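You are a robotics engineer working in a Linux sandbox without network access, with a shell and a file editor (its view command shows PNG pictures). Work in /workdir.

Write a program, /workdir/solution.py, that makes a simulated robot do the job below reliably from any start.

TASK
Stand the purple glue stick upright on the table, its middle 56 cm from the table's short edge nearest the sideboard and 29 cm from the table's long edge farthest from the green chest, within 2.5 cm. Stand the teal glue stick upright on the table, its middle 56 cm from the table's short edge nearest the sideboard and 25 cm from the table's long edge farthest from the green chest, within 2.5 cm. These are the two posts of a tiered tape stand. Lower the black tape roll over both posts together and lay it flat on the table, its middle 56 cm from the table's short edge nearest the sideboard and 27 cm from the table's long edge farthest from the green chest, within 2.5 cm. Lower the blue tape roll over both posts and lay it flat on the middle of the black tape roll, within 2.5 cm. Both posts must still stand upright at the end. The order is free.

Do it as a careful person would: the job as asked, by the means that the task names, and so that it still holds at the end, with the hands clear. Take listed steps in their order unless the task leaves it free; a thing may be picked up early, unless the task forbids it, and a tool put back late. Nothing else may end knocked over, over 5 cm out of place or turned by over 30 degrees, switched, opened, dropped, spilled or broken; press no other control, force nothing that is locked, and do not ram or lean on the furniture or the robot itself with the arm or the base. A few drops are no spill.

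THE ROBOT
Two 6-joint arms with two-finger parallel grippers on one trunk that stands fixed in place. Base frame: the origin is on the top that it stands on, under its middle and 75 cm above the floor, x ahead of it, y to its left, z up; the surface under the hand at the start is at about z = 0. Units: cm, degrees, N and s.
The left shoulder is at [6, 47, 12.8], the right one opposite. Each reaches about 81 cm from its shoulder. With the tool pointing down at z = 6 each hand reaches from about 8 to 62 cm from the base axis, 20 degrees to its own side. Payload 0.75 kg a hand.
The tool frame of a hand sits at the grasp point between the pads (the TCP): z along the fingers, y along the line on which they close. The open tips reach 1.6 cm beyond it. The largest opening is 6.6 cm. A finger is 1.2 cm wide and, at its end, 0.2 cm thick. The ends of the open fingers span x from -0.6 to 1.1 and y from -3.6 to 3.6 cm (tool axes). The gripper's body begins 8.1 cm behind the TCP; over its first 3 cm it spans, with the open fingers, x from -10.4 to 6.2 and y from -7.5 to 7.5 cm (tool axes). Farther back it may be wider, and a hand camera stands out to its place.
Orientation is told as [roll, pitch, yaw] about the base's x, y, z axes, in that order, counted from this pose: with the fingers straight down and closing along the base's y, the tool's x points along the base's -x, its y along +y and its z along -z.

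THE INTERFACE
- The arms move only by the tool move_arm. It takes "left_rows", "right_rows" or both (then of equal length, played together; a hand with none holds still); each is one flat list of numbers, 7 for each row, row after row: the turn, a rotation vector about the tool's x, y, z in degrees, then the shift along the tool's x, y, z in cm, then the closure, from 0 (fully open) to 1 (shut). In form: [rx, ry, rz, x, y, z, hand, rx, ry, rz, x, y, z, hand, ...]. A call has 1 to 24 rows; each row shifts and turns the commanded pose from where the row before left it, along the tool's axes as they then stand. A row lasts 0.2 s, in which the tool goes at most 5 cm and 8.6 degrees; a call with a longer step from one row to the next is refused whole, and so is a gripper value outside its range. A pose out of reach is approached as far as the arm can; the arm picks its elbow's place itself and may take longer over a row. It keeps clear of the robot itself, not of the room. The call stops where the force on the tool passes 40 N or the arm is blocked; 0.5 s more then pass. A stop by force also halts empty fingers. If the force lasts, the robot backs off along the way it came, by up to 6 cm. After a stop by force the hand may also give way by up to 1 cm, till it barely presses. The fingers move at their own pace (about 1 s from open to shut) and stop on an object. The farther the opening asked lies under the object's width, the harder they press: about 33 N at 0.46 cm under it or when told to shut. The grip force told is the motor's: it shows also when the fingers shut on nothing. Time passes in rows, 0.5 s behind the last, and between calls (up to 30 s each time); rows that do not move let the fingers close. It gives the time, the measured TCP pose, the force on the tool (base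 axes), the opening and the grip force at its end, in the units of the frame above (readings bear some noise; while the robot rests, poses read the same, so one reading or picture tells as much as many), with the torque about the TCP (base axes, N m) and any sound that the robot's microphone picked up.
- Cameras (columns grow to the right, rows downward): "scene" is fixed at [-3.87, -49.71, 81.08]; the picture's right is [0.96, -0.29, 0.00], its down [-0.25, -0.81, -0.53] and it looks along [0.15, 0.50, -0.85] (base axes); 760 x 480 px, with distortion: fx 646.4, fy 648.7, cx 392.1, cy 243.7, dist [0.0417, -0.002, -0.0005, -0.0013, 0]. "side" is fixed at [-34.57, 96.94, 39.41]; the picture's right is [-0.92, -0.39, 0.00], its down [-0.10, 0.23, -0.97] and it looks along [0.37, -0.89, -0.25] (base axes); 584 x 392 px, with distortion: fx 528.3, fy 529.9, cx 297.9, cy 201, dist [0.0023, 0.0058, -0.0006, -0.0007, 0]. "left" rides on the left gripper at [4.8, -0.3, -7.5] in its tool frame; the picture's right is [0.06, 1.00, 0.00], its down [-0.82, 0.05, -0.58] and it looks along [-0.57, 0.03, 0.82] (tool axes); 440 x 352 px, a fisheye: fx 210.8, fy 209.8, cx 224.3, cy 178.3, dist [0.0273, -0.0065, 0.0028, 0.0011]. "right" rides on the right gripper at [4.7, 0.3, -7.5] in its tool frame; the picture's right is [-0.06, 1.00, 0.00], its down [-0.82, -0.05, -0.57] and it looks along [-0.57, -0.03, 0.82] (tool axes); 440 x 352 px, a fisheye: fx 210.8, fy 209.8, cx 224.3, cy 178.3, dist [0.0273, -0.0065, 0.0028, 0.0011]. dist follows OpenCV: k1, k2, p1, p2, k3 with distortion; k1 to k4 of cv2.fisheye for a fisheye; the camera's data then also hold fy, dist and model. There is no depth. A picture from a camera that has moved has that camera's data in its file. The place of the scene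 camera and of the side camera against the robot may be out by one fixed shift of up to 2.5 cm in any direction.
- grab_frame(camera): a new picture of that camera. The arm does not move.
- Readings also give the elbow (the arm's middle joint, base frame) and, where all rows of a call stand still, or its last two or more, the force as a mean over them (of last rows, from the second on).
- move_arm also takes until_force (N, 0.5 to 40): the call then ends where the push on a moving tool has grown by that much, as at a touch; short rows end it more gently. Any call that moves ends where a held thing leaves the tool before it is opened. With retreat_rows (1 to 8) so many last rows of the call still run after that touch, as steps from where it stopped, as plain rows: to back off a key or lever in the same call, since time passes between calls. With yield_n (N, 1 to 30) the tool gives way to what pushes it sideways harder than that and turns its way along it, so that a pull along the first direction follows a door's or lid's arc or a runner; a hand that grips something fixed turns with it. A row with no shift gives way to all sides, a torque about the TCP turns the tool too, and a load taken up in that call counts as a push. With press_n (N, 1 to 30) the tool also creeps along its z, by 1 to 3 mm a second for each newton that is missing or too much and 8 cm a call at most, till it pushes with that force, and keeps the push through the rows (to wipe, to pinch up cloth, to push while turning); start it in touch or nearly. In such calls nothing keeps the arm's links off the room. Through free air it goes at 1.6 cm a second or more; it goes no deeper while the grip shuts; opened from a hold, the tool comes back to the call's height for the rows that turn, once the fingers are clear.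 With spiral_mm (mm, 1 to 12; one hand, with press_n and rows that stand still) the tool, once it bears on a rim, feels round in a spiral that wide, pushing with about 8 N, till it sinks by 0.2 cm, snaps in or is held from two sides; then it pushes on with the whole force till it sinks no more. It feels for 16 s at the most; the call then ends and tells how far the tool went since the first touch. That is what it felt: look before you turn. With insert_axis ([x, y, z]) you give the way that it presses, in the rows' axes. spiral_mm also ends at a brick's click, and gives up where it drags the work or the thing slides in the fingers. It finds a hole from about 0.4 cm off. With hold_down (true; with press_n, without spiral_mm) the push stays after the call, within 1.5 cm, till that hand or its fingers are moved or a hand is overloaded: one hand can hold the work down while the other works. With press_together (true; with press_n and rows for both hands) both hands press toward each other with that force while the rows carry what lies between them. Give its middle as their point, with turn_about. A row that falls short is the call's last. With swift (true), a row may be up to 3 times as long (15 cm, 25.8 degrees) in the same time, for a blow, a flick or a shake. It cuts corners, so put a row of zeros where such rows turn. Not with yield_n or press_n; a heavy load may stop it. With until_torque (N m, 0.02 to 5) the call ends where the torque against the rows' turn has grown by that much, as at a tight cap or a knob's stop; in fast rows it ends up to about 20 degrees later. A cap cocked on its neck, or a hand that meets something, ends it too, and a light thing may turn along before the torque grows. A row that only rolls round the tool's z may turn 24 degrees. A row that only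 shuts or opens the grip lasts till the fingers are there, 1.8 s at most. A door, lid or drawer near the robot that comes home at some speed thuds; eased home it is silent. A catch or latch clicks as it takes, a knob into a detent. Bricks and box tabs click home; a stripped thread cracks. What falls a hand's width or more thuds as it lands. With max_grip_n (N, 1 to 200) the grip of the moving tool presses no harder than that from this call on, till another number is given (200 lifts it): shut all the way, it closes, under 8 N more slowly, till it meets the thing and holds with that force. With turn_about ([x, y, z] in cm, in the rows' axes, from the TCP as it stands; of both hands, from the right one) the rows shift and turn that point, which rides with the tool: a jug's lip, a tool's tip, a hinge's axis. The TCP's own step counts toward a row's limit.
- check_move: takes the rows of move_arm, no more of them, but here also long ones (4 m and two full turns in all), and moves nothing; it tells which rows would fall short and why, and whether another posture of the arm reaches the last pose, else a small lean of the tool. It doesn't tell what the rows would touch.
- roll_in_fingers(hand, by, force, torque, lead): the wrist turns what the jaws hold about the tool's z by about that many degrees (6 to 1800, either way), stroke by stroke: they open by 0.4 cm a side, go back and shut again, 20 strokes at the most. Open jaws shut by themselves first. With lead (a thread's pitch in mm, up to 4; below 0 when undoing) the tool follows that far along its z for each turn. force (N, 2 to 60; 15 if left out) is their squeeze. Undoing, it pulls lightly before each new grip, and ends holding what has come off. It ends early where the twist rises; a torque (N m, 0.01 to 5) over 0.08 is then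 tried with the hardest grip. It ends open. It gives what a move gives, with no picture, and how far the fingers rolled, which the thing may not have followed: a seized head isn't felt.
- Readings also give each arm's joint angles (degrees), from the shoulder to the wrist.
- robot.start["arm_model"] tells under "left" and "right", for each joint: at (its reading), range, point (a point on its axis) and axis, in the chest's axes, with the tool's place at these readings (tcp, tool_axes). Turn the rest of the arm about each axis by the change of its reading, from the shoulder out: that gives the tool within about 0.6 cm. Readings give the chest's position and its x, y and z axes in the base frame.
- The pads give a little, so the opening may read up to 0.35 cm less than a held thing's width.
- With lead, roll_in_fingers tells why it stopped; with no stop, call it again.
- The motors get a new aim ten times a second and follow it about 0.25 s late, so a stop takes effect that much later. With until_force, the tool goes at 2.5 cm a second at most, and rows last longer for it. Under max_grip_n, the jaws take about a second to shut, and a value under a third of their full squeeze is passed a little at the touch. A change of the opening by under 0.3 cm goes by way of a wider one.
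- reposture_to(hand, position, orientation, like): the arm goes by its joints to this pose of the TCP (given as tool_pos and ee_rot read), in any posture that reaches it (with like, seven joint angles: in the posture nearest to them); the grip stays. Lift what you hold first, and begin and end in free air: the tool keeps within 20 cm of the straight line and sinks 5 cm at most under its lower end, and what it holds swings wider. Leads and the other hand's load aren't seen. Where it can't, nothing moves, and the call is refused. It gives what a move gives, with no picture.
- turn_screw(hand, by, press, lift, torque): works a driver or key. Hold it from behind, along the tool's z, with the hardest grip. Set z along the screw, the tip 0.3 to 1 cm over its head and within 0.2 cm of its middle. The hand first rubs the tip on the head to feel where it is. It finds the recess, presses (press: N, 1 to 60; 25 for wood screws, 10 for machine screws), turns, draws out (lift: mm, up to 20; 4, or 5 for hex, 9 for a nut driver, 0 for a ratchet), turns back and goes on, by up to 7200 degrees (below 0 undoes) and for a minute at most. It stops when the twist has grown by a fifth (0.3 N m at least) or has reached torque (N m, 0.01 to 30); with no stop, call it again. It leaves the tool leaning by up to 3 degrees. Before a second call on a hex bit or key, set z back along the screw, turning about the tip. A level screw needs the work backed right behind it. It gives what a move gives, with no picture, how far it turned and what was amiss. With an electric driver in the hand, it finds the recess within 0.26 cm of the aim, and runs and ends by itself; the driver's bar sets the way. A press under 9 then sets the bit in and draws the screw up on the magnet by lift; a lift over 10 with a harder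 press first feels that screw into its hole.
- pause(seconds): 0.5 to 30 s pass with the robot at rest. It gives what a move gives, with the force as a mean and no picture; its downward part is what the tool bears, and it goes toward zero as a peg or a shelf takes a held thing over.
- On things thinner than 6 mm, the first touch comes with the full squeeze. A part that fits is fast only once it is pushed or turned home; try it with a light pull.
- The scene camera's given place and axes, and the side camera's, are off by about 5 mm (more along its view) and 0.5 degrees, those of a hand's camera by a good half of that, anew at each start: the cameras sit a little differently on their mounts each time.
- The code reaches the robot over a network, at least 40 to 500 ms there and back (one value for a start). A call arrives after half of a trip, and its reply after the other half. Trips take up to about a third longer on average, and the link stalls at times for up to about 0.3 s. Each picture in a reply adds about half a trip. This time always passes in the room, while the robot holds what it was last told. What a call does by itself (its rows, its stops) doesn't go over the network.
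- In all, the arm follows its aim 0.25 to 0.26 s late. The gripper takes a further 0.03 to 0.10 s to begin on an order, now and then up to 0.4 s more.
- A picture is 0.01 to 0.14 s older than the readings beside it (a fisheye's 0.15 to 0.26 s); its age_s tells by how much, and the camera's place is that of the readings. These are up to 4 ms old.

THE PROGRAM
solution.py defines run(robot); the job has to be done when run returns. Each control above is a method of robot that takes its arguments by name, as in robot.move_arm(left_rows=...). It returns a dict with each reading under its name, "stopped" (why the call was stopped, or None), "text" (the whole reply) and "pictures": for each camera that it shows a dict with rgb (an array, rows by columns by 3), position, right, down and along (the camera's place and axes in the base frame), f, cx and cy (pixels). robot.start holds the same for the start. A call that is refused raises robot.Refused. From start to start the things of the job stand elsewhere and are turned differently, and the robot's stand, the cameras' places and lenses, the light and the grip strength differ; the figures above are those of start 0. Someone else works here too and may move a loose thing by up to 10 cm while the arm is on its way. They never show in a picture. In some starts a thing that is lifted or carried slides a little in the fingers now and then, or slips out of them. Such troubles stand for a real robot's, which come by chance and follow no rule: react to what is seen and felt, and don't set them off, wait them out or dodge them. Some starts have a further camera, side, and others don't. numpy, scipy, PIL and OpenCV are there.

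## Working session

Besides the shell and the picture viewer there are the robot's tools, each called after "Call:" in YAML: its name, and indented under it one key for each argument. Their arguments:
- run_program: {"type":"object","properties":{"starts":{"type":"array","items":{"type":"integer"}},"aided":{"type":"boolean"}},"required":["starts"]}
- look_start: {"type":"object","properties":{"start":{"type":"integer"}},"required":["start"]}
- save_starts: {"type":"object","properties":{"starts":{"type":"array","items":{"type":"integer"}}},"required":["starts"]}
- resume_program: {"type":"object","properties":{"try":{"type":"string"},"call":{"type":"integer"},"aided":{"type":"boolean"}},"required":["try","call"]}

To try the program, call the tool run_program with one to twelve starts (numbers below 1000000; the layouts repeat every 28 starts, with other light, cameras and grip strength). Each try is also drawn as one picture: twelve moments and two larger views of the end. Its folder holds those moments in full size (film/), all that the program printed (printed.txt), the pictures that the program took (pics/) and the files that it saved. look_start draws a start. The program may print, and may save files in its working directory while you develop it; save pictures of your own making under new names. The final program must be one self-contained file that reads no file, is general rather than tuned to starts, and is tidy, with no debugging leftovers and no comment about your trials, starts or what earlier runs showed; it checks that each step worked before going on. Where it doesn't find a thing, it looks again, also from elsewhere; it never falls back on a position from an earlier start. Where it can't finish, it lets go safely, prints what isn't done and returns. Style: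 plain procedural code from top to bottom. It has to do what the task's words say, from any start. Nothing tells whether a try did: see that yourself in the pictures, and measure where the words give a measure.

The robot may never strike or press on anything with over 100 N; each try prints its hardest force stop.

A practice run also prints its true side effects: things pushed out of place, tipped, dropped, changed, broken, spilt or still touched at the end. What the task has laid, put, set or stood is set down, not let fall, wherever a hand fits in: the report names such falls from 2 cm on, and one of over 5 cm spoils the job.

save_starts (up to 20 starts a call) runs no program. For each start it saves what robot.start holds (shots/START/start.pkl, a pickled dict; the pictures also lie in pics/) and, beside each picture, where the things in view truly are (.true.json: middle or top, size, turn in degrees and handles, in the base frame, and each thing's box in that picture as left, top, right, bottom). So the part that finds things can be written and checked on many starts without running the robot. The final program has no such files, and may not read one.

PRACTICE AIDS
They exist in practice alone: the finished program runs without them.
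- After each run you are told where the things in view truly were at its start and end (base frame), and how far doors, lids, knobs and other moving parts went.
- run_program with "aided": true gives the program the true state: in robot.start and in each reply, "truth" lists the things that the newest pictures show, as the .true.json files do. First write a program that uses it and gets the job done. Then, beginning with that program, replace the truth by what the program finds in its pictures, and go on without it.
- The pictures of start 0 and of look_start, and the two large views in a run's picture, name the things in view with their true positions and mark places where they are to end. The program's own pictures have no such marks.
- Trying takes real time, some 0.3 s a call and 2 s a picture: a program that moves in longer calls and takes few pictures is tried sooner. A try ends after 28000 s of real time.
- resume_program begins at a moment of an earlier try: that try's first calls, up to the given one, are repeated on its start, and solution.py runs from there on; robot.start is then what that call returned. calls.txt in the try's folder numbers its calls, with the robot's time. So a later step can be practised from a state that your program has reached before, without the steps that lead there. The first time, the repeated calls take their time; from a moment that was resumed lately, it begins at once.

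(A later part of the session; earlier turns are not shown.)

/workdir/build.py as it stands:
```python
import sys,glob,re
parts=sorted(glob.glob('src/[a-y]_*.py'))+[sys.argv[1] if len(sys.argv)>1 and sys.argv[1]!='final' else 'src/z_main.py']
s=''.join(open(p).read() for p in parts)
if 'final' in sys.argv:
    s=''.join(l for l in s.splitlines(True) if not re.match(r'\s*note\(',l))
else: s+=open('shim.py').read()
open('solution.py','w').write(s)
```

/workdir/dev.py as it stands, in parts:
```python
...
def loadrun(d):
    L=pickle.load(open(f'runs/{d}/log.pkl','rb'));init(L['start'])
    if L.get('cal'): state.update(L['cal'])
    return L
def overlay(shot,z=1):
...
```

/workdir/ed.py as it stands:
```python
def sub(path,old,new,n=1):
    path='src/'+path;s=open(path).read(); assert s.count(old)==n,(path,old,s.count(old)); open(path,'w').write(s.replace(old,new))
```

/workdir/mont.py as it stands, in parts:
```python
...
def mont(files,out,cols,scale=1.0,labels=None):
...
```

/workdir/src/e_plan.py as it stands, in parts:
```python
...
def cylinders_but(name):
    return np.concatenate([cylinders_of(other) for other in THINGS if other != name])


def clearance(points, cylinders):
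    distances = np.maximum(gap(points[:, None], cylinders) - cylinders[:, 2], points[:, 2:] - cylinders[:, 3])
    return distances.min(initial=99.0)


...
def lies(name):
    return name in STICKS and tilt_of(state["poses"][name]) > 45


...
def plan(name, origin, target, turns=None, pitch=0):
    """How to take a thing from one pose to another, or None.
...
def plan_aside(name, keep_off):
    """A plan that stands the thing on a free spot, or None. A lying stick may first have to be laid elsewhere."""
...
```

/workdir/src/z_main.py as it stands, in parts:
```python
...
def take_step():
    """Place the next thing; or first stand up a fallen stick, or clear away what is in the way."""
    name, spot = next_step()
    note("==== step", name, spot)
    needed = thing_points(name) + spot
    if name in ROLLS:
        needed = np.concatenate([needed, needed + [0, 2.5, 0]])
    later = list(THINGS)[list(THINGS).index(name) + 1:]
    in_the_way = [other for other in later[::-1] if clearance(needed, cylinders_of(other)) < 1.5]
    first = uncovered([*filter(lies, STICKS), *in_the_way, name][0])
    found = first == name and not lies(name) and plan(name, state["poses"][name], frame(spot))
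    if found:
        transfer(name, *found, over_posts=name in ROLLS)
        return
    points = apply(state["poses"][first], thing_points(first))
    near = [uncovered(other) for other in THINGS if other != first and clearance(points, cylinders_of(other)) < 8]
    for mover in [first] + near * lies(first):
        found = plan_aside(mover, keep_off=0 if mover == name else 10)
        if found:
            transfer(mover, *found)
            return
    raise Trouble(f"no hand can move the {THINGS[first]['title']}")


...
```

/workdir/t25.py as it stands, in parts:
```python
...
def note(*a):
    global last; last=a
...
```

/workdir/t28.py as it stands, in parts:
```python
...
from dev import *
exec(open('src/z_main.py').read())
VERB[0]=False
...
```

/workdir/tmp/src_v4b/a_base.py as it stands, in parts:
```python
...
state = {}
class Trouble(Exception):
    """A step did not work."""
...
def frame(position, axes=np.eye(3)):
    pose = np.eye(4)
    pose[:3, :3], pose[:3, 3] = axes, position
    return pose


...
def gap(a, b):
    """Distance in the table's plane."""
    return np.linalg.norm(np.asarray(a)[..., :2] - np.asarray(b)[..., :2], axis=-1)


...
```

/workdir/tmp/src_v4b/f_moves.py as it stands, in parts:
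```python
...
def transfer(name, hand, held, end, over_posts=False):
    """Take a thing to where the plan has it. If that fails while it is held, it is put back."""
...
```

```bash
cd /workdir && python3 - <<'E'
from ed import sub
sub('z_main.py','for mover in [first] + near * lies(first):','for mover in [first, *near] if lies(first) else [first]:')
E
for r in 016_start133 016_start140; do timeout 270 python3 t28.py $r 1 15 > tmp/t28_$r.txt; echo $r $(grep -c ^OK tmp/t28_$r.txt) ok; cut -c1-200 tmp/t28_$r.txt | grep -v "^OK  4"; done
```

```text
016_start133 15 ok
OK  5 tea/r pur/r tea/r bla/r blu/l 1s 
OK  5 pur/r tea/l tea/r bla/r blu/l 1s 
OK  6 pur/r bla/r(c2) tea/l tea/r bla/l blu/l 2s 
OK  5 pur/r pur/r tea/r bla/r blu/l 9s 
OK  5 tea/r pur/r tea/r bla/r blu/l 1s 
OK  5 pur/r bla/r(c3) tea/r bla/l blu/l 1s 
OK  5 pur/r tea/l tea/r bla/r blu/l 1s 
OK  5 pur/r tea/l tea/r bla/r blu/l 1s 
OK  5 pur/r tea/l tea/r bla/r(c2) blu/l 1s 
OK  5 tea/r pur/r tea/r bla/r blu/l 1s 
016_start140 15 ok
OK  5 pur/r tea/l(c4) tea/r bla/r blu/l 2s 
OK  5 pur/r tea/l tea/r bla/r blu/l 1s 
OK  5 pur/r tea/l tea/r bla/r blu/l 1s 
OK  5 pur/r tea/l tea/r bla/r blu/l 1s 
OK  5 tea/r pur/r tea/r bla/r blu/l 2s 
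OK  5 pur/r tea/l tea/r bla/r blu/l 1s 
```

```bash
cd /workdir && cat mkexp.sh hook_topple.py hook_drop.py; for r in 019_start208 016_start141; do timeout 270 python3 t29.py $r 1 14 > tmp/t29_$r.txt; echo $r $(grep -c ^OK tmp/t29_$r.txt); grep BAD tmp/t29_$r.txt | cut -c1-150; done
```

```text
#!/bin/bash
# mkexp.sh hookfile [extra python line]
cat src/z_main.py $1 > tmp/exp.py; [ -n "$2" ] && echo "$2" >> tmp/exp.py; python3 build.py tmp/exp.py; python3 -m py_compile solution.py


def topple():
    rng = np.random.default_rng(int(abs(state["robot"].start["right_tool_pos"][0]) * 100))
    for name in STICKS:
        hand, held, end = plan(name, state["poses"][name], state["poses"][name], [0])
        for other in HANDS:
            if other != hand: park(other)
        pick(hand, name, held); held = state[hand]["held"]
        withdraw(hand)
        for _ in range(500):
            a = rng.uniform(-90, 90); sign = rng.choice([-1, 1])
            foot = np.r_[rng.uniform(12, 28), rng.uniform(-22, 10), 0.8]
            tool = tool_pose([0, 0, 0], a, 30 * sign)
            tool = shifted(tool, foot - (tool @ held)[:3, 3])
            line = foot + np.outer(np.linspace(-2, 12, 8), unit((tool @ held)[:3, 2] * [1, 1, 0]))
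            if clearance(line, np.r_[cylinders_but(name), ROBOT_PARTS]) > 2.5 and gap(line[:, None], state["clutter"]).min() > 2 and crowding(tool, name) < 0.1 and stretch(hand, shifted(tool, 12 * UP)) < 2 and solve_joints(hand, tool) is not None and solve_joints(hand, shifted(tool, 12 * UP)) is not None:
                break
        note("TOPPLE", name, foot, a, sign)
        travel(hand, tool)
        creep(hand, tool, 2.5)
        set_opening(hand, 5)
        state["robot"].pause(seconds=1)
        withdraw(hand)
        state["poses"][name] = posed_along(line[1] * [1, 1, 0] + 1.25 * UP, unit(line[2] - line[1]))
    state["poses"].pop("teal")


_take_step = take_step
def take_step():
    if not state.get("toppled"):
        state["toppled"] = True
        topple()
        raise Trouble("toppled on purpose")
    _take_step()


_check_depth = check_depth
def check_depth(hand):
    """Let a roll fall over the posts, once."""
    _check_depth(hand)
    name = state[hand]["load"]
    seed = int(abs(state["robot"].start["right_tool_pos"][0]) * 100)
    rng = np.random.default_rng(seed)
    which = DROP.get("name") or ROLLS[rng.integers(2)]
    if name == which and not state.get("dropped") and gap(place_of(name), state["goals"]["black"]) < 5:
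        state["dropped"] = True
        offset = rng.uniform(*DROP["offset"]) * heading(rng.uniform(0, 360))
        spot = roll_place()[0] + offset + 11.5 * UP
        settle(hand, placing_pose(state[hand]["held"], frame(spot), tool_pose(UP)), 0.35)
        note("DROP", name, offset)
        set_opening(hand, 3.0)
        state["robot"].pause(seconds=1)
        raise Trouble("dropped on purpose")
019_start208 12
BAD teal [ 13. -22.] -71 1 no hand can move the black tape roll 0s
BAD teal [8. 1.] 99 3 pur/r blu/l no hand can move the teal glue stick 46s
016_start141 13
BAD purple [ 21. -14.] -99 1 no hand can move the black tape roll 0s
```

```bash
cd /workdir && python3 - <<'E'
from ed import sub
sub('z_main.py','''        found = plan_aside(mover, keep_off=0 if mover == name else 10)
''','''        found = (mover != name and plan_aside(mover, keep_off=10)) or plan_aside(mover, keep_off=0)
''')
E
for r in 019_start208 016_start141; do timeout 280 python3 t29.py $r 1 14 > tmp/t29_$r.txt; echo $r $(grep -c ^OK tmp/t29_$r.txt); grep "BAD\|bla/r.*bla/" tmp/t29_$r.txt | cut -c1-150; done
```

```text
019_start208 13
OK  teal [ 13. -22.] -71 6 bla/r tea/r tea/r(c2) tea/r bla/r blu/l 5s
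BAD teal [8. 1.] 99 3 pur/r blu/l no hand can move the teal glue stick 116s
016_start141 13
OK  purple [11. -9.] 163 7 bla/r pur/r(c3) pur/r pur/r tea/r bla/r blu/l 9s
BAD purple [ 21. -14.] -99 1 no hand can move the black tape roll 0s
```

```bash
cd /workdir; sed -n 680,712p runs/018_start208/calls.txt | tr '\n' ';'; cat > hook_lean.py <<'E'


_take_step = take_step
def take_step():
    """Carry the sticks far out with leaning grips first."""
    if not state.get("leaned"):
        state["leaned"] = True
        for name, spots in (("purple", [(36, -2), (35, 0), (36, -5), (34, -2)]), ("teal", [(8, 7), (9, 7), (10, 6)])):
            for spot in spots:
                target = frame([*spot, 0])
                if gap(state["clutter"], spot).min() < 4 or clearance(target[None, :3, 3], cylinders_but(name)) < 3: continue
                found = plan(name, state["poses"][name], target, (0, -45, 45), 25) or plan(name, state["poses"][name], target, (0, -45, 45), -25)
                if found:
                    note("LEAN", name, spot)
                    transfer(name, *found)
                    break
        raise Trouble("moved on purpose")
    _take_step()
E
python3 build.py
```

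```text
680 795.4 s pause;681 795.5 s grab_frame;682 799.4 s move_arm;683 800.4 s pause;684 800.5 s grab_frame;685 803.7 s move_arm;686 804.8 s pause;687 804.8 s grab_frame;688 809.8 s move_arm;689 810.8 s pause;690 810.9 s grab_frame;691 814.5 s move_arm;692 815.6 s pause;693 815.6 s grab_frame;694 818.8 s move_arm;695 819.9 s pause;696 820.0 s grab_frame;697 824.8 s move_arm;698 832.2 s move_arm;699 836.9 s move_arm;700 837.7 s move_arm;701 838.8 s pause;702 838.9 s grab_frame;703 840.2 s move_arm;704 841.2 s move_arm;705 842.0 s move_arm;706 843.0 s move_arm;707 844.0 s pause;708 844.1 s grab_frame;709 845.4 s move_arm;710 846.4 s move_arm;711 847.4 s move_arm;712 848.5 s pause;
```

```bash
cd /workdir && sed -n 636,680p runs/018_start208/calls.txt | tr '\n' ';'
```

```text
636 744.2 s move_arm;637 745.3 s pause;638 745.4 s grab_frame;639 746.5 s move_arm;640 747.3 s move_arm;641 748.5 s move_arm;642 749.5 s move_arm;643 750.7 s move_arm;644 751.7 s move_arm;645 752.8 s pause;646 752.9 s grab_frame;647 754.3 s move_arm;648 756.8 s move_arm;649 757.6 s move_arm;650 758.6 s pause;651 758.7 s grab_frame;652 760.1 s move_arm;653 761.0 s move_arm;654 762.0 s move_arm;655 763.1 s pause;656 763.2 s grab_frame;657 764.7 s move_arm;658 766.0 s move_arm;659 767.2 s move_arm;660 768.3 s pause;661 768.4 s grab_frame;662 770.9 s move_arm;663 772.9 s move_arm;664 773.7 s move_arm;665 774.8 s pause;666 774.9 s grab_frame;667 777.5 s move_arm;668 778.6 s pause;669 778.7 s grab_frame;670 780.8 s move_arm;671 781.8 s pause;672 781.9 s grab_frame;673 783.6 s move_arm;674 784.7 s pause;675 784.8 s grab_frame;676 787.7 s move_arm;677 788.8 s pause;678 788.9 s grab_frame;679 794.3 s move_arm;680 795.4 s pause;
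```

Call:
resume_program:
  try: "runs/018_start208"
  call: 668
  aided: true

```text
start 208: the program ran to its end; ended at 1071 s after 215 calls; force stops 0; side effects: none; picture: runs/020_start208/film.png
truly, at the start (base frame, cm): glue stick middle [28.8, -12.8, 4.9], turned 120.0 degrees; work table top [32.6, 14.2, 0.0], turned 90.0 degrees; glue stick middle [23.0, -5.4, 4.9], turned 176.0 degrees; duct tape middle [4.3, -21.9, 2.4], turned -131.0 degrees; masking tape middle [8.6, 15.1, 1.3], turned 147.0 degrees; wooden stick middle [48.8, 2.1, 7.0], turned 158.0 degrees; fruit bread pack middle [46.9, 2.7, 3.0], turned -135.0 degrees; rubber stamp middle [37.0, -13.0, 3.9], turned 100.0 degrees; cake pack middle [46.1, 14.7, 3.1], turned 150.0 degrees; tub lid middle [32.0, 21.8, 7.4], turned 83.0 degrees; ink pad middle [35.0, -24.0, 0.8], turned 90.0 degrees; index card middle [41.0, -38.0, 0.1], turned 178.0 degrees; ice cream tub middle [32.0, 21.8, 3.8], turned 83.0 degrees; wooden bowl middle [54.0, 9.8, 3.1], turned 90.0 degrees; wafer pack middle [54.8, 8.0, 2.0], turned 155.0 degrees; packing box middle [26.0, -49.0, 2.5], turned 92.0 degrees
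truly, at the end (base frame, cm): glue stick middle [18.6, -6.5, 4.9], turned 124.0 degrees; work table top [32.6, 14.2, 0.0], turned 90.0 degrees; glue stick middle [15.7, -6.4, 4.9], turned 153.0 degrees; duct tape middle [17.3, -5.3, 2.4], turned -15.0 degrees; masking tape middle [17.3, -5.4, 6.1], turned 135.0 degrees; pressed-flat bag blank middle [50.4, 41.1, 1.2], its own corners [[60.0, 39.8, 1.7], [47.6, 50.3, 1.0], [40.9, 42.5, 0.5], [53.3, 31.9, 1.1]], 100% lying open; pressed-flat bag blank middle [52.6, 40.8, 1.5], its own corners [[61.8, 37.9, 1.9], [51.3, 50.4, 1.5], [43.5, 43.8, 0.9], [53.9, 31.3, 1.4]], 100% lying open; top blank of the fanned pile middle [54.8, 42.6, 1.9], its own corners [[62.2, 37.6, 2.1], [53.7, 49.8, 1.9], [54.2, 51.8, 2.0], [63.4, 38.4, 2.2]], 52% lying open; pressed-flat bag blank middle [55.2, 42.3, 1.8], its own corners [[64.2, 38.9, 2.0], [54.4, 51.9, 1.8], [46.2, 45.7, 1.3], [56.0, 32.7, 1.6]], 100% lying open; index card middle [41.0, -38.0, 0.1], turned 178.0 degrees; pressed-flat bag blank middle [55.4, 40.9, 1.6], its own corners [[64.6, 38.1, 1.8], [54.0, 50.4, 1.6], [46.2, 43.7, 1.0], [56.8, 31.4, 1.3]], 100% lying open; pressed-flat bag blank middle [57.2, 40.9, 1.3], its own corners [[66.7, 39.1, 1.4], [54.7, 50.2, 1.4], [47.8, 42.6, 0.8], [59.7, 31.5, 1.0]], 100% lying open; plain paper slip middle [32.8, 41.6, 0.1], its own corners [[39.0, 34.8, 0.1], [41.1, 45.6, 0.1], [26.6, 48.4, 0.1], [24.5, 37.6, 0.1]], 100% lying open; clear plastic bag middle [31.7, 41.4, 0.8], its own corners [[38.5, 31.3, 0.0], [40.5, 50.2, 0.0], [19.9, 50.8, 0.2], [18.2, 34.5, 0.2]], 100% lying open; plain paper slip middle [31.7, 41.8, 0.1], its own corners [[38.2, 35.3, 0.1], [39.8, 46.2, 0.1], [25.1, 48.3, 0.1], [23.6, 37.4, 0.1]], 100%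 lying open; pressed-flat bag blank middle [58.0, 39.4, 1.1], its own corners [[67.6, 38.7, 1.3], [54.5, 48.4, 1.2], [48.4, 40.1, 0.7], [61.5, 30.4, 0.8]], 100% lying open
truly, parts that move: kitchen scale tare button slides from 0 (shut) to 2 (open) mm: -0 at the start, -0 to -0 on the way, -0 at the end
The tape stand is built.
```

```bash
cd /workdir; grep -a "refined\|plan\|TROUBLE" runs/020_start208/notes.txt | cut -c1-170; N=13 python3 t33.py 020_start208; python3 - <<'E'
from dev import *
L=loadrun('020_start208');K=L['keep']
ims=[]
for s in K[-2:]:
    s['fits']=[(n,state['poses'][n]) for n in ('purple','teal','blue')]; ims.append(overlay(s,2))
mont(ims,'tmp/a.png',2,0.8)
E
./mkexp.sh hook_lean.py
```

```text
[57 t=874.2]   refined blue [ 17.85 -23.08   0.  ] [-0.  0.  1.] 0.88
[57 t=874.2]   refined black [ 26.44 -33.57   0.49] [-0.04 -0.07  1.  ] 0.8
[57 t=874.2]   refined purple [18.74 -6.37  0.  ] [-0.  0.  1.] 0.71
[57 t=874.2]   refined teal [15.78 -6.35  0.  ] [0. 0. 1.] 0.79
[57 t=874.2] plan black right cost 0.1 grip [ 26.49 -29.03   4.3 ] [ 3.8  -2.37  0.  ] end [17.46 -0.43  3.5 ] [0. 0. 0.] axis [0. 0. 1.]
[116 t=944.2] plan blue right cost 0. grip [ 18.05 -18.38   2.1 ] [-0. -0.  0.] end [17.46 -0.44  6.9 ] [-0. -0.  0.] axis [0. 0. 1.]
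[215 t=1070.5]   refined blue [17.34 -5.38  4.8 ] [0. 0. 1.] 0.82
[215 t=1070.5]   refined purple [18.73 -6.38  0.  ] [0. 0. 1.] 0.66
[215 t=1070.5]   refined teal [15.77 -6.33  0.  ] [ 0. -0.  1.] 0.66
020_start208 35 BUILT pur t 1.8 z-0.1 q0.67-0.01 | tea t 0.8 z-0.1 q0.66-0.01 | blu t 0.3 z+0.0 q0.81+0.00
```

View /workdir/tmp/a.png

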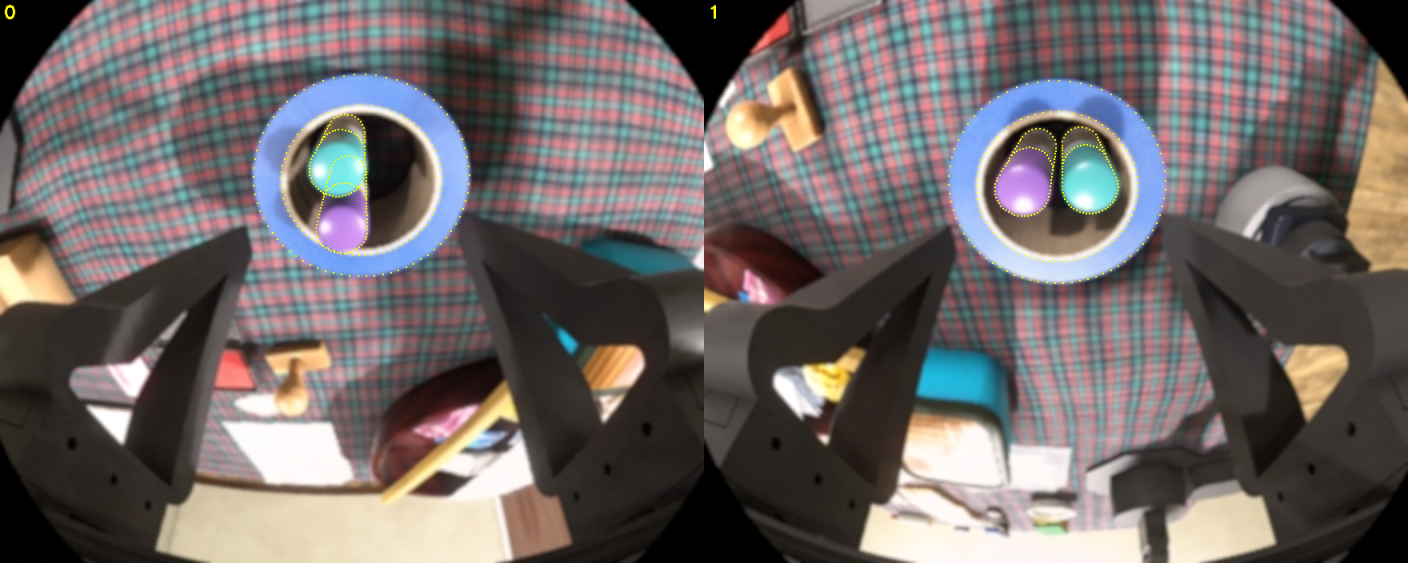

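Call:
run_program:
  starts: [300,301,302]
  aided: true

```text
start 300: the program ran to its end; ended at 758 s after 555 calls; force stops 0; side effects: none; picture: runs/021_start300/film.png
truly, at the start (base frame, cm): glue stick middle [23.9, -18.4, 4.9], turned 13.0 degrees; work table top [32.6, 19.2, 0.0], turned 90.0 degrees; glue stick middle [18.3, 9.4, 4.9], turned 20.0 degrees; duct tape middle [13.3, -19.0, 2.4], turned 155.0 degrees; masking tape middle [9.8, 26.4, 1.3], turned 139.0 degrees; wooden stick middle [48.8, 7.1, 7.0], turned 158.0 degrees; cake pack middle [46.1, 19.7, 3.1], turned 150.0 degrees; fruit bread pack middle [46.9, 7.7, 3.0], turned -135.0 degrees; tub lid middle [32.0, 26.8, 7.4], turned 83.0 degrees; rubber stamp middle [37.0, -8.0, 3.9], turned 100.0 degrees; wooden bowl middle [54.0, 14.8, 3.1], turned 90.0 degrees; ice cream tub middle [32.0, 26.8, 3.8], turned 83.0 degrees; wafer pack middle [54.8, 13.0, 2.0], turned 155.0 degrees; ink pad middle [35.0, -19.0, 0.8], turned 90.0 degrees; drink sachet middle [55.9, 23.6, 4.8], turned 89.0 degrees; drink sachet middle [56.0, 23.8, 3.9], turned 86.0 degrees
truly, at the end (base frame, cm): glue stick middle [18.6, -1.6, 4.9], turned 13.0 degrees; work table top [32.6, 19.2, 0.0], turned 90.0 degrees; glue stick middle [15.4, -1.5, 4.9], turned -25.0 degrees; duct tape middle [17.1, -0.4, 2.4], turned 163.0 degrees; masking tape middle [17.1, -0.5, 6.1], turned -175.0 degrees; pressed-flat bag blank middle [50.5, 46.1, 1.2], its own corners [[60.0, 44.7, 1.7], [47.6, 55.3, 1.0], [40.9, 47.4, 0.5], [53.3, 36.9, 1.1]], 100% lying open; pressed-flat bag blank middle [52.6, 45.8, 1.5], its own corners [[61.8, 42.9, 1.9], [51.3, 55.4, 1.5], [43.5, 48.8, 0.9], [53.9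, 36.3, 1.4]], 100% lying open; top blank of the fanned pile middle [54.8, 47.6, 1.9], its own corners [[62.3, 42.5, 2.1], [53.8, 54.8, 1.9], [54.2, 56.8, 2.0], [63.4, 43.3, 2.2]], 52% lying open; pressed-flat bag blank middle [55.2, 47.3, 1.8], its own corners [[64.3, 43.9, 2.0], [54.5, 56.9, 1.8], [46.2, 50.7, 1.3], [56.0, 37.7, 1.6]], 100% lying open; pressed-flat bag blank middle [55.4, 45.9, 1.6], its own corners [[64.6, 43.1, 1.8], [54.0, 55.4, 1.6], [46.2, 48.7, 1.0], [56.8, 36.3, 1.3]], 100% lying open; pressed-flat bag blank middle [57.2, 45.8, 1.3], its own corners [[66.7, 44.1, 1.4], [54.8, 55.1, 1.4], [47.8, 47.6, 0.8], [59.7, 36.5, 1.0]], 100% lying open; plain paper slip middle [32.8, 46.6, 0.1], its own corners [[39.0, 39.8, 0.1], [41.1, 50.6, 0.1], [26.6, 53.4, 0.1], [24.5, 42.6, 0.1]], 100% lying open; clear plastic bag middle [31.7, 46.4, 0.8], its own corners [[38.5, 36.2, 0.0], [40.5, 55.2, 0.0], [20.0, 55.7, 0.2], [18.3, 39.5, 0.2]], 100% lying open; pressed-flat bag blank middle [58.0, 44.4, 1.1], its own corners [[67.6, 43.7, 1.3], [54.5, 53.3, 1.2], [48.4, 45.0, 0.7], [61.5, 35.4, 0.8]], 100% lying open; plain paper slip middle [31.7, 46.8, 0.1], its own corners [[38.3, 40.3, 0.1], [39.8, 51.2, 0.1], [25.1, 53.3, 0.1], [23.6, 42.4, 0.1]], 100% lying open; plain paper slip middle [30.6, 47.0, 0.0], its own corners [[37.5, 40.9, 0.0], [38.4, 51.8, 0.1], [23.7, 53.1, 0.0], [22.7, 42.2, 0.0]], 100% lying open
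truly, parts that move: kitchen scale tare button slides from 0 (shut) to 2 (open) mm: -0 at the start, -0 to -0 on the way, -0 at the end
Looking again: moved on purpose
Looking again: the black tape roll isn't where it was
The tape stand is built.

start 301: the program ran to its end; ended at 1112 s after 750 calls; force stops 0; side effects: none; picture: runs/021_start301/film.png
truly, at the start (base frame, cm): glue stick middle [28.0, -6.8, 4.9], turned -155.0 degrees; work table top [32.6, 14.2, 0.0], turned 90.0 degrees; glue stick middle [22.1, 1.6, 4.9], turned 116.0 degrees; duct tape middle [5.0, -22.6, 2.4], turned -20.0 degrees; masking tape middle [4.3, 14.8, 1.3], turned -22.0 degrees; tub lid middle [32.0, 21.8, 7.4], turned 83.0 degrees; wooden stick middle [48.8, 2.1, 7.0], turned 158.0 degrees; fruit bread pack middle [46.9, 2.7, 3.0], turned -135.0 degrees; cake pack middle [46.1, 14.7, 3.1], turned 150.0 degrees; ice cream tub middle [32.0, 21.8, 3.8], turned 83.0 degrees; wooden bowl middle [54.0, 9.8, 3.1], turned 90.0 degrees; wafer pack middle [54.8, 8.0, 2.0], turned 155.0 degrees; rubber stamp middle [37.0, -13.0, 3.9], turned 100.0 degrees; drink sachet middle [55.9, 18.6, 4.8], turned 89.0 degrees; drink sachet middle [56.0, 18.8, 3.9], turned 86.0 degrees; drink sachet middle [56.1, 18.6, 3.1], turned 92.0 degrees
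truly, at the end (base frame, cm): glue stick middle [18.6, -6.5, 4.9], turned 160.0 degrees; work table top [32.6, 14.2, 0.0], turned 90.0 degrees; glue stick middle [15.6, -6.6, 4.9], turned 118.0 degrees; duct tape middle [17.1, -5.4, 2.4], turned 18.0 degrees; masking tape middle [17.1, -5.4, 6.1], turned -16.0 degrees; pressed-flat bag blank middle [50.5, 41.1, 1.2], its own corners [[60.0, 39.7, 1.7], [47.6, 50.3, 1.0], [40.9, 42.4, 0.5], [53.3, 31.9, 1.1]], 100% lying open; pressed-flat bag blank middle [52.6, 40.8, 1.5], its own corners [[61.8, 37.9, 1.9], [51.3, 50.4, 1.5], [43.5, 43.8, 0.9], [53.9, 31.3, 1.4]], 100% lying open; top blank of the fanned pile middle [54.8, 42.6, 1.9], its own corners [[62.3, 37.5, 2.1], [53.8, 49.8, 1.9], [54.2, 51.8, 2.0], [63.4, 38.3, 2.2]], 52% lying open; pressed-flat bag blank middle [55.2, 42.3, 1.8], its own corners [[64.3, 38.9, 2.0], [54.5, 51.9, 1.8], [46.2, 45.7, 1.3], [56.0, 32.7, 1.6]], 100% lying open; index card middle [41.0, -38.0, 0.1], turned 178.0 degrees; pressed-flat bag blank middle [55.4, 40.9, 1.6], its own corners [[64.6, 38.1, 1.8], [54.0, 50.4, 1.6], [46.2, 43.7, 1.0], [56.8, 31.3, 1.3]], 100% lying open; pressed-flat bag blank middle [56.0, 41.5, 1.4], its own corners [[65.5, 39.7, 1.6], [53.6, 50.8, 1.4], [46.6, 43.3, 0.8], [58.4, 32.2, 1.2]], 100% lying open; pressed-flat bag blank middle [57.2, 40.8, 1.3], its own corners [[66.7, 39.1, 1.4], [54.8, 50.1, 1.4], [47.8, 42.6, 0.8], [59.7, 31.5, 1.0]], 100% lying open; plain paper slip middle [32.8, 41.6, 0.1], its own corners [[39.0, 34.8, 0.1], [41.1, 45.6, 0.1], [26.6, 48.4, 0.1], [24.5, 37.6, 0.1]], 100% lying open; clear plastic bag middle [31.7, 41.4, 0.8], its own corners [[38.5, 31.2, 0.0], [40.5, 50.2, 0.0], [20.0, 50.7, 0.2], [18.3, 34.5, 0.2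]], 100% lying open; plain paper slip middle [31.7, 41.8, 0.1], its own corners [[38.3, 35.3, 0.1], [39.8, 46.2, 0.1], [25.1, 48.3, 0.1], [23.6, 37.4, 0.1]], 100% lying open
truly, parts that move: kitchen scale tare button slides from 0 (shut) to 2 (open) mm: -0 at the start, -0 to -0 on the way, -0 at the end
Looking again: moved on purpose
Looking again: the black tape roll has slid in the fingers
Looking again: the black tape roll has slid in the fingers
Looking again: stopped in row 2 (right hand): the held thing left the tool
The tape stand is built.

start 302: the program ran to its end; ended at 601 s after 415 calls; force stops 0; side effects: none; picture: runs/021_start302/film.png
truly, at the start (base frame, cm): glue stick middle [18.4, -19.4, 4.9], turned -92.0 degrees; work table top [32.6, 14.2, 0.0], turned 90.0 degrees; glue stick middle [30.0, -0.5, 4.9], turned 103.0 degrees; duct tape middle [11.7, -31.0, 2.4], turned -153.0 degrees; masking tape middle [9.7, 13.6, 1.3], turned 27.0 degrees; rubber stamp middle [37.0, -13.0, 3.9], turned 100.0 degrees; wooden stick middle [48.8, 2.1, 7.0], turned 158.0 degrees; tub lid middle [32.0, 21.8, 7.4], turned 83.0 degrees; fruit bread pack middle [46.9, 2.7, 3.0], turned -135.0 degrees; ice cream tub middle [32.0, 21.8, 3.8], turned 83.0 degrees; cake pack middle [46.1, 14.7, 3.1], turned 150.0 degrees; packing box middle [26.0, -49.0, 2.5], turned 92.0 degrees; ink pad middle [35.0, -24.0, 0.8], turned 90.0 degrees; wooden bowl middle [54.0, 9.8, 3.1], turned 90.0 degrees; wafer pack middle [54.8, 8.0, 2.0], turned 155.0 degrees; index card middle [41.0, -38.0, 0.1], turned 178.0 degrees
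truly, at the end (base frame, cm): glue stick middle [18.7, -6.5, 4.9], turned -92.0 degrees; work table top [32.6, 14.2, 0.0], turned 90.0 degrees; glue stick middle [15.7, -6.5, 4.9], turned 102.0 degrees; duct tape middle [17.3, -5.5, 2.4], turned -155.0 degrees; masking tape middle [17.3, -5.4, 6.1], turned 24.0 degrees; pressed-flat bag blank middle [50.5, 41.1, 1.2], its own corners [[60.0, 39.7, 1.7], [47.6, 50.3, 1.0], [40.9, 42.4, 0.5], [53.3, 31.9, 1.1]], 100% lying open; pressed-flat bag blank middle [52.6, 40.8, 1.5], its own corners [[61.8, 37.9, 1.9], [51.3, 50.4, 1.5], [43.5, 43.8, 0.9], [53.9, 31.3, 1.4]], 100% lying open; top blank of the fanned pile middle [54.8, 42.6, 1.9], its own corners [[62.3, 37.5, 2.1], [53.8, 49.8, 1.9], [54.2, 51.8, 2.0], [63.4, 38.3, 2.2]], 52% lying open; index card middle [41.0, -38.0, 0.1], turned 178.0 degrees; plain paper slip middle [32.8, 41.6, 0.1], its own corners [[39.0, 34.8, 0.1], [41.1, 45.6, 0.1], [26.6, 48.4, 0.1], [24.5, 37.6, 0.1]], 100% lying open; clear plastic bag middle [31.7, 41.4, 0.8], its own corners [[38.5, 31.2, 0.0], [40.5, 50.2, 0.0], [20.0, 50.7, 0.2], [18.3, 34.5, 0.2]], 100% lying open; plain paper slip middle [31.7, 41.8, 0.1], its own corners [[38.3, 35.3, 0.1], [39.8, 46.2, 0.1], [25.1, 48.3, 0.1], [23.6, 37.4, 0.1]], 100% lying open; plain paper slip middle [30.6, 42.0, 0.0], its own corners [[37.5, 35.9, 0.0], [38.4, 46.8, 0.1], [23.7, 48.1, 0.0], [22.7, 37.2, 0.0]], 100% lying open; top bag of the finished pile middle [49.8, 64.2, 2.1], its own corners [[56.4, 57.5, 1.8], [53.2, 73.5, 2.2], [43.1, 71.4, 2.2], [46.3, 55.5, 1.7]], 100% lying open; pressed-flat bag blank middle [60.3, 44.3, 0.5], its own corners [[67.6, 50.6, 0.3], [51.5, 48.3, 0.4], [53.0, 38.1, 0.4], [69.1, 40.4, 0.6]], 100%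 lying open; pressed-flat bag blank middle [60.9, 43.7, 0.7], its own corners [[70.0, 46.9, 0.7], [54.1, 50.6, 0.6], [51.8, 40.5, 0.4], [67.7, 36.9, 0.6]], 100% lying open
truly, parts that move: kitchen scale tare button slides from 0 (shut) to 2 (open) mm: -0 at the start, -0 to -0 on the way, -0 at the end
Looking again: moved on purpose
The tape stand is built.
```

```bash
cd /workdir; for s in 300 301 302; do echo "## $s"; grep -a "LEAN\|plan \|TROUBLE\|SOUND" runs/021_start$s/notes.txt | sed 's/  */ /g' | cut -c1-150; done; N=13 python3 t33.py 021_start300 021_start301 021_start302; grep -a "held black\|TROUBLE\|STOPPED" runs/021_start301/notes.txt | sed 's/  */ /g' | cut -c1-170
```

```text
## 300
[58 t=103.0] plan purple right cost 1.05 grip [ 23.83 -18.2 7.9 ] [ 16.35 21.3 -73.73] end [36.05 -2.19 7.9 ] [ 16.35 21.3 -73.73] axis [0. 0. 1.]
[58 t=103.0] LEAN purple (36, -2)
[104 t=165.3] plan teal left cost 0.5 grip [18.33 9.75 7.9 ] [-3.27 24.86 14.76] end [8.19 7.05 7.9 ] [-3.27 24.86 14.76] axis [0. 0. 1.]
[104 t=165.3] LEAN teal (8, 7)
[152 t=217.3] TROUBLE moved on purpose
[198 t=292.6] plan purple left cost 1.46 grip [36.11 -1.57 7.9 ] [-19.61 19.61 88.44] end [20. -6.2 7.9] [-19.61 19.61 88.44] axis [0. 0. 1.]
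[245 t=358.8] plan purple right cost 0. grip [20.3 -6.49 7.9 ] [0. 0. 0.] end [18.61 -1.25 7.9 ] [0. 0. 0.] axis [0. 0. 1.]
[293 t=412.2] plan teal left cost 2.91 grip [8.24 7.12 7.9 ] [ 0. 0. 45.] end [15.58 -1.21 7.9 ] [0. 0. 0.] axis [0. 0. 1.]
[341 t=465.4] plan black right cost 0.62 grip [ 13.38 -13.85 3.5 ] [-0. -0. 0.] end [16.98 4.68 3.5 ] [0. 0. 0.] axis [0. 0. 1.]
[348 t=478.7] TROUBLE the black tape roll isn't where it was
[394 t=553.8] plan black right cost 0.62 grip [ 16.71 -18.07 3.5 ] [-0. 0. 0.] end [17.03 4.67 3.5 ] [0. 0. 0.] axis [0. 0. 1.]
[455 t=626.0] plan blue left cost 0.5 grip [13.09 29.78 2.1 ] [ 0. 0. -45.] end [17.02 4.68 6.9 ] [0. 0. 0.] axis [0. 0. 1.]
## 301
[58 t=107.9] plan purple right cost 1.29 grip [27.5 -6.63 7.9 ] [ 3.27 24.86 -14.76] end [36.1 -2.17 7.9 ] [ 13.08 22.66 -59.01] axis [0. 0. 1.]
[58 t=107.9] LEAN purple (36, -2)
[104 t=176.4] plan teal left cost 0.6 grip [21.6 1.92 7.9 ] [-9.81 23.69 44.27] end [8.14 7.14 7.9 ] [-9.81 23.69 44.27] axis [0. 0. 1.]
[104 t=176.4] LEAN teal (8, 7)
[152 t=235.8] TROUBLE moved on purpose
[198 t=317.4] plan purple right cost 1.18 grip [36.12 -2.16 7.9 ] [ 13.08 22.66 -59.01] end [18. -6.57 7.9 ] [ 13.08 22.66 -59.01] axis [0. 0. 1.]
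[244 t=386.2] plan teal left cost 2.84 grip [8.5 6.73 7.9 ] [-0. 0. 30.] end [15.97 2.1 7.9 ] [-0. 0. 30.] axis [0. 0. 1.]
[292 t=446.4] plan teal right cost 0.18 grip [15.9 1.9 7.9] [-0. -0. 0.] end [15.21 -6.34 7.9 ] [-0. -0. 0.] axis [0. 0. 1.]
[340 t=505.4] plan black right cost 0. grip [ 4.59 -17.59 3.5 ] [-0. 0. 0.] end [16.69 -0.42 3.5 ] [-0. 0. 0.] axis [0. 0. 1.]
[381 t=552.1] TROUBLE the black tape roll has slid in the fingers
[427 t=632.6] plan black right cost 0.17 grip [ 5.77 -17.87 3.5 ] [ -0. 0. -15.] end [16.67 -0.43 3.5 ] [0. 0. 0.] axis [0. 0. 1.]
[468 t=689.5] TROUBLE the black tape roll has slid in the fingers
[513 t=769.4] plan black right cost 0.17 grip [ 3.19 -17.8 3.5 ] [-0. 0. 15.] end [16.69 -0.44 3.5 ] [ 0. -0. 0.] axis [0. 0. 1.]
[537 t=805.4] TROUBLE stopped in row 2 (right hand): the held thing left the tool
[583 t=886.3] plan black right cost 0.33 grip [ 6.69 -17.91 3.5 ] [ -0. 0. -30.] end [16.67 -0.43 3.5 ] [-0. 0. 0.] axis [0. 0. 1.]
[643 t=960.4] plan blue left cost 0.02 grip [ 3.89 19.61 2.1 ] [0. 0. 0.] end [16.63 -0.49 6.9 ] [0. 0. 0.] axis [0. 0. 1.]
## 302
[58 t=108.7] plan purple right cost 0.87 grip [ 18.34 -19.7 7.9 ] [ 16.35 21.3 -73.73] end [36.05 -5.19 7.9 ] [ 16.35 21.3 -73.73] axis [0. 0. 1.]
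[58 t=108.7] LEAN purple (36, -5)
[106 t=180.7] TROUBLE moved on purpose
[154 t=263.5] plan purple right cost 0.66 grip [36.09 -4.7 7.9 ] [-0. 0. 0.] end [18.73 -6.7 7.9 ] [-0. 0. 0.] axis [0. 0. 1.]
[201 t=327.6] plan teal right cost 0.76 grip [30.12 -0.68 7.9 ] [-0. -0. 0.] end [15.82 -6.6 7.9 ] [0. 0. 0.] axis [0. 0. 1.]
[249 t=381.5] plan black right cost 0. grip [ 11.79 -26.27 3.5 ] [-0. -0. 0.] end [17.33 -0.68 3.5 ] [0. 0. 0.] axis [0. 0. 1.]
[308 t=447.1] plan blue left cost 0.05 grip [ 9.88 18.13 2.1 ] [-0. 0. 0.] end [17.36 -0.82 6.9 ] [0. 0. 0.] axis [0. 0. 1.]
021_start300 0       pur t 0.4 z-0.1 q0.78-0.01 | tea t 0.4 z-0.1 q0.81-0.00 | bla t 0.2 z+0.0 q0.89+0.00 | blu t 0.7 z+0.1 q0.75+0.02
021_start300 29       pur t 0.3 z-0.1 q0.77-0.01 | tea t 0.3 z+0.0 q0.87+0.00 | bla t 0.5 z+0.1 q0.90+0.00 | blu t 1.2 z+0.1 q0.78+0.00
021_start300 67       pur t 0.1 z-0.1 q0.87+0.00 | tea t 0.1 z-0.0 q0.81-0.01 | bla t 0.3 z+0.0 q0.86-0.00 | blu t 1.2 z+0.1 q0.77+0.02
021_start300 102 BUILT pur t 0.7 z-0.1 q0.68-0.01 | tea t 0.4 z-0.0 q0.68-0.00 | blu t 0.1 z-0.0 q0.88-0.00
021_start301 0       pur t 0.3 z-0.1 q0.84+0.00 | tea t 0.4 z-0.1 q0.79+0.00 | bla t 0.5 z+0.1 q0.88+0.00 | blu t 0.7 z+0.1 q0.81+0.01
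021_start301 29       pur t 0.4 z-0.1 q0.83-0.01 | tea t 0.6 z-0.0 q0.82-0.00 | bla t 0.8 z+0.1 q0.85+0.02 | blu t 0.9 z+0.1 q0.89-0.01
021_start301 71       pur t 0.1 z-0.1 q0.87+0.00 | tea t 0.0 z-0.1 q0.78+0.00 | bla t 0.5 z+0.0 q0.85+0.00 | blu t 0.6 z+0.0 q0.80+0.04
021_start301 89       pur t 0.3 z-0.1 q0.85+0.00 | tea t 0.2 z-0.1 q0.78-0.00 | bla t 0.6 z+0.1 q0.88+0.01 | blu t 0.9 z+0.1 q0.83+0.00
021_start301 106       pur t 0.1 z-0.1 q0.83+0.00 | tea t 0.2 z-0.1 q0.80-0.00 | bla t 0.6 z+0.1 q0.87-0.00 | blu t 0.8 z+0.0 q0.88+0.01
021_start301 141 BUILT pur t 0.5 z-0.1 q0.70+0.01 | tea t 0.5 z-0.0 q0.73-0.01 | blu t 0.2 z-0.0 q0.85+0.00
021_start302 0       pur t 0.3 z-0.1 q0.83+0.00 | tea t 0.5 z-0.1 q0.79+0.01 | bla t 0.7 z+0.1 q0.90-0.02 | blu t 0.3 z+0.0 q0.78+0.00
021_start302 21       pur t 0.5 z-0.1 q0.80+0.02 | tea t 0.7 z-0.0 q0.80-0.00 | bla t 0.7 z+0.0 q0.90+0.00 | blu t 0.5 z+0.0 q0.78+0.01
021_start302 72 BUILT pur t 1.1 z-0.1 q0.63-0.02 | tea t 0.4 z-0.1 q0.66-0.01 | blu t 0.4 z+0.0 q0.80-0.00
[152 t=235.8] TROUBLE moved on purpose
[358 t=524.7] held black [ 0.02 -4.69 3.42] [-0.01 0. -1. ] world [ 4.47 -22.31 0.04] [0. 0. 1.] q 0.9 opening 1.78
[365 t=533.0] held black [-0.92 -4.93 5.19] [ 0.18 0.06 -0.98] world [ 5.25 -22.43 10.26] [-0.18 0.06 0.98] q 0.55 opening 1.7
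[381 t=552.1] TROUBLE the black tape roll has slid in the fingers
[445 t=662.9] held black [ 0.18 -4.81 3.37] [ 0. 0. -1.] world [ 4.34 -22.54 0.05] [-0. 0. 1.] q 0.88 opening 1.98
[452 t=671.4] held black [ 0.24 -4.69 5.73] [-0.01 -0.01 -1. ] world [ 4.21 -22.34 9.67] [ 0.01 -0.02 1. ] q 0.81 opening 1.92
[468 t=689.5] TROUBLE the black tape roll has slid in the fingers
[532 t=798.5] held black [ 0.2 -4.76 3.27] [-0. 0. -1.] world [ 4.24 -22.45 0.06] [0. 0. 1.] q 0.85 opening 1.94
[535 t=801.7] STOPPED stopped in row 2 (right hand): the held thing left the tool; the commanded pose is now the measured one | time_s: 802.8; left_tool_pos: [44.58, 47.1
[537 t=805.4] TROUBLE stopped in row 2 (right hand): the held thing left the tool
[602 t=915.8] held black [ 0.26 -4.74 3.31] [-0.01 0. -1. ] world [ 4.1 -22.05 0.04] [-0. 0. 1.] q 0.86 opening 1.77
[609 t=924.1] held black [ 0.27 -4.71 3.28] [-0. 0. -1.] world [ 4.01 -21.9 12.07] [0. 0. 1.] q 0.84 opening 1.76
[612 t=928.1] held black [ 0.36 -4.68 3.29] [-0.02 0. -1. ] world [16.5 -5.28 13.15] [0.01 0.01 1. ] q 0.92 opening 1.76
[615 t=930.8] held black [ 0.34 -4.72 3.3 ] [-0.02 0.01 -1. ] world [17.33 -4.68 11.96] [-0. 0. 1.] q 0.88 opening 1.76
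[618 t=933.8] held black [ 0.36 -4.7 3.26] [-0.02 0.01 -1. ] world [14.06 -4.72 11.83] [-0. 0. 1.] q 0.92 opening 1.76
[625 t=940.4] held black [ 0.34 -4.72 3.3 ] [-0.01 0.01 -1. ] world [16.41 -5.24 8.33] [-0. 0. 1.] q 0.85 opening 1.76
[632 t=947.7] held black [ 0.36 -4.72 3.28] [-0.02 0.01 -1. ] world [16.48 -5.21 1.36] [ 0. -0. 1.] q 0.82 opening 1.76
```

```bash
cd /workdir && python3 build.py final && cp solution.py tmp/final_v2.py && rm -rf tmp/src_v5 && cp -r src tmp/src_v5 && python3 -m py_compile solution.py && wc -l solution.py && awk 'length>120{print FILENAME": "FNR": "length}' solution.py; grep -n "note(\|truth\|keep\"\|open(\|pickle" solution.py; diff tmp/final_v1.py solution.py
```

```text
1412 solution.py
849c849
<     if tilt_of(pose) < (12 if name in STICKS else 6) and abs(foot[2] - level) < 0.8:
---
>     if tilt_of(pose) < (12 if name in STICKS else 3.5) and abs(foot[2] - level) < 0.8:
887a888
> CLUTTER_BORDER = 2.0  # this much of a flat thing's border passes for cloth
968c969,973
< def grips(name, pose):
---
> def grip_radius(name):
>     return (THINGS[name]["radius"] + HOLE_RADIUS) / 2 if name in ROLLS else 0
> 
> 
> def grips(name, pose, pitch):
977d981
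<     wall = (THINGS[name]["radius"] + HOLE_RADIUS) / 2 if name in ROLLS else 0
980c984
<         yield tool @ frame([-0.2, wall, THINGS[name]["grip depth"] - TIP])
---
>         yield tool @ frame([-0.2, grip_radius(name), THINGS[name]["grip depth"] - TIP], rotation([0, pitch, 0]))
989c993
< def plan(name, origin, target, turns=None):
---
> def plan(name, origin, target, turns=None, pitch=0):
993a998
>     pitch is how far the hand leans from the axis of a standing thing.
996c1001
<     for grip in grips(name, origin):
---
>     for grip in grips(name, origin, pitch):
1017c1022
< def carrying_cost(start, end):
---
> def carrying_cost(name, start, end):
1019c1024,1025
<     stretches = [[stretch(hand, tool_pose([*spot[:2], 20])) for spot in (start, end)] for hand in HANDS]
---
>     poses = [tool_pose([x, y + grip_radius(name), 20]) for x, y, _ in (start, end)]
>     stretches = [[stretch(hand, pose) for pose in poses] for hand in HANDS]
1029c1035
<             room = min(gap(spot, state["clutter"]).min(), clearance(spot[None], others)) - radius
---
>             room = min(gap(spot, state["clutter"]).min() - CLUTTER_BORDER, clearance(spot[None], others)) - radius
1031c1037
<                 carrying = carrying_cost(state["poses"][name][:3, 3], spot) + carrying_cost(spot, goal)
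---
>                 carrying = carrying_cost(name, state["poses"][name][:3, 3], spot) + carrying_cost(name, spot, goal)
1040,1043c1046,1050
<     for spot in free_spots(name, radius, keep_off):
<         found = plan(name, origin, frame(spot), turns)
<         if found:
<             return found
---
>     for pitch in (0, 25, -25) if name in STICKS and not lies(name) else [0]:
>         for spot in free_spots(name, radius, keep_off):
>             found = plan(name, origin, frame(spot), turns, pitch)
>             if found:
>                 return found
1271a1279,1282
>     for yaw in (0, 90):  # only from close above do the posts show their whole length inside the rolls
>         travel("right", tool_pose(state["goals"]["black"] + 16 * UP, yaw))
>         shots.append(look("right"))
>     park("right")
1366,1368c1377,1380
<     neighbour = sorted(THINGS, key=lambda other: (other == first, gap(place_of(other), place_of(first))))[0]
<     for mover in (first, uncovered(neighbour)):
<         found = plan_aside(mover, keep_off=0 if mover == name else 10)
---
>     points = apply(state["poses"][first], thing_points(first))
>     near = [uncovered(other) for other in THINGS if other != first and clearance(points, cylinders_of(other)) < 8]
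>     for mover in [first, *near] if lies(first) else [first]:
>         found = (mover != name and plan_aside(mover, keep_off=10)) or plan_aside(mover, keep_off=0)
1382a1395
>             seemed_built = "goals" in state and is_done("blue")
1386a1400,1401
>             if seemed_built:
>                 raise Trouble("the stand doesn't look as it should")
```

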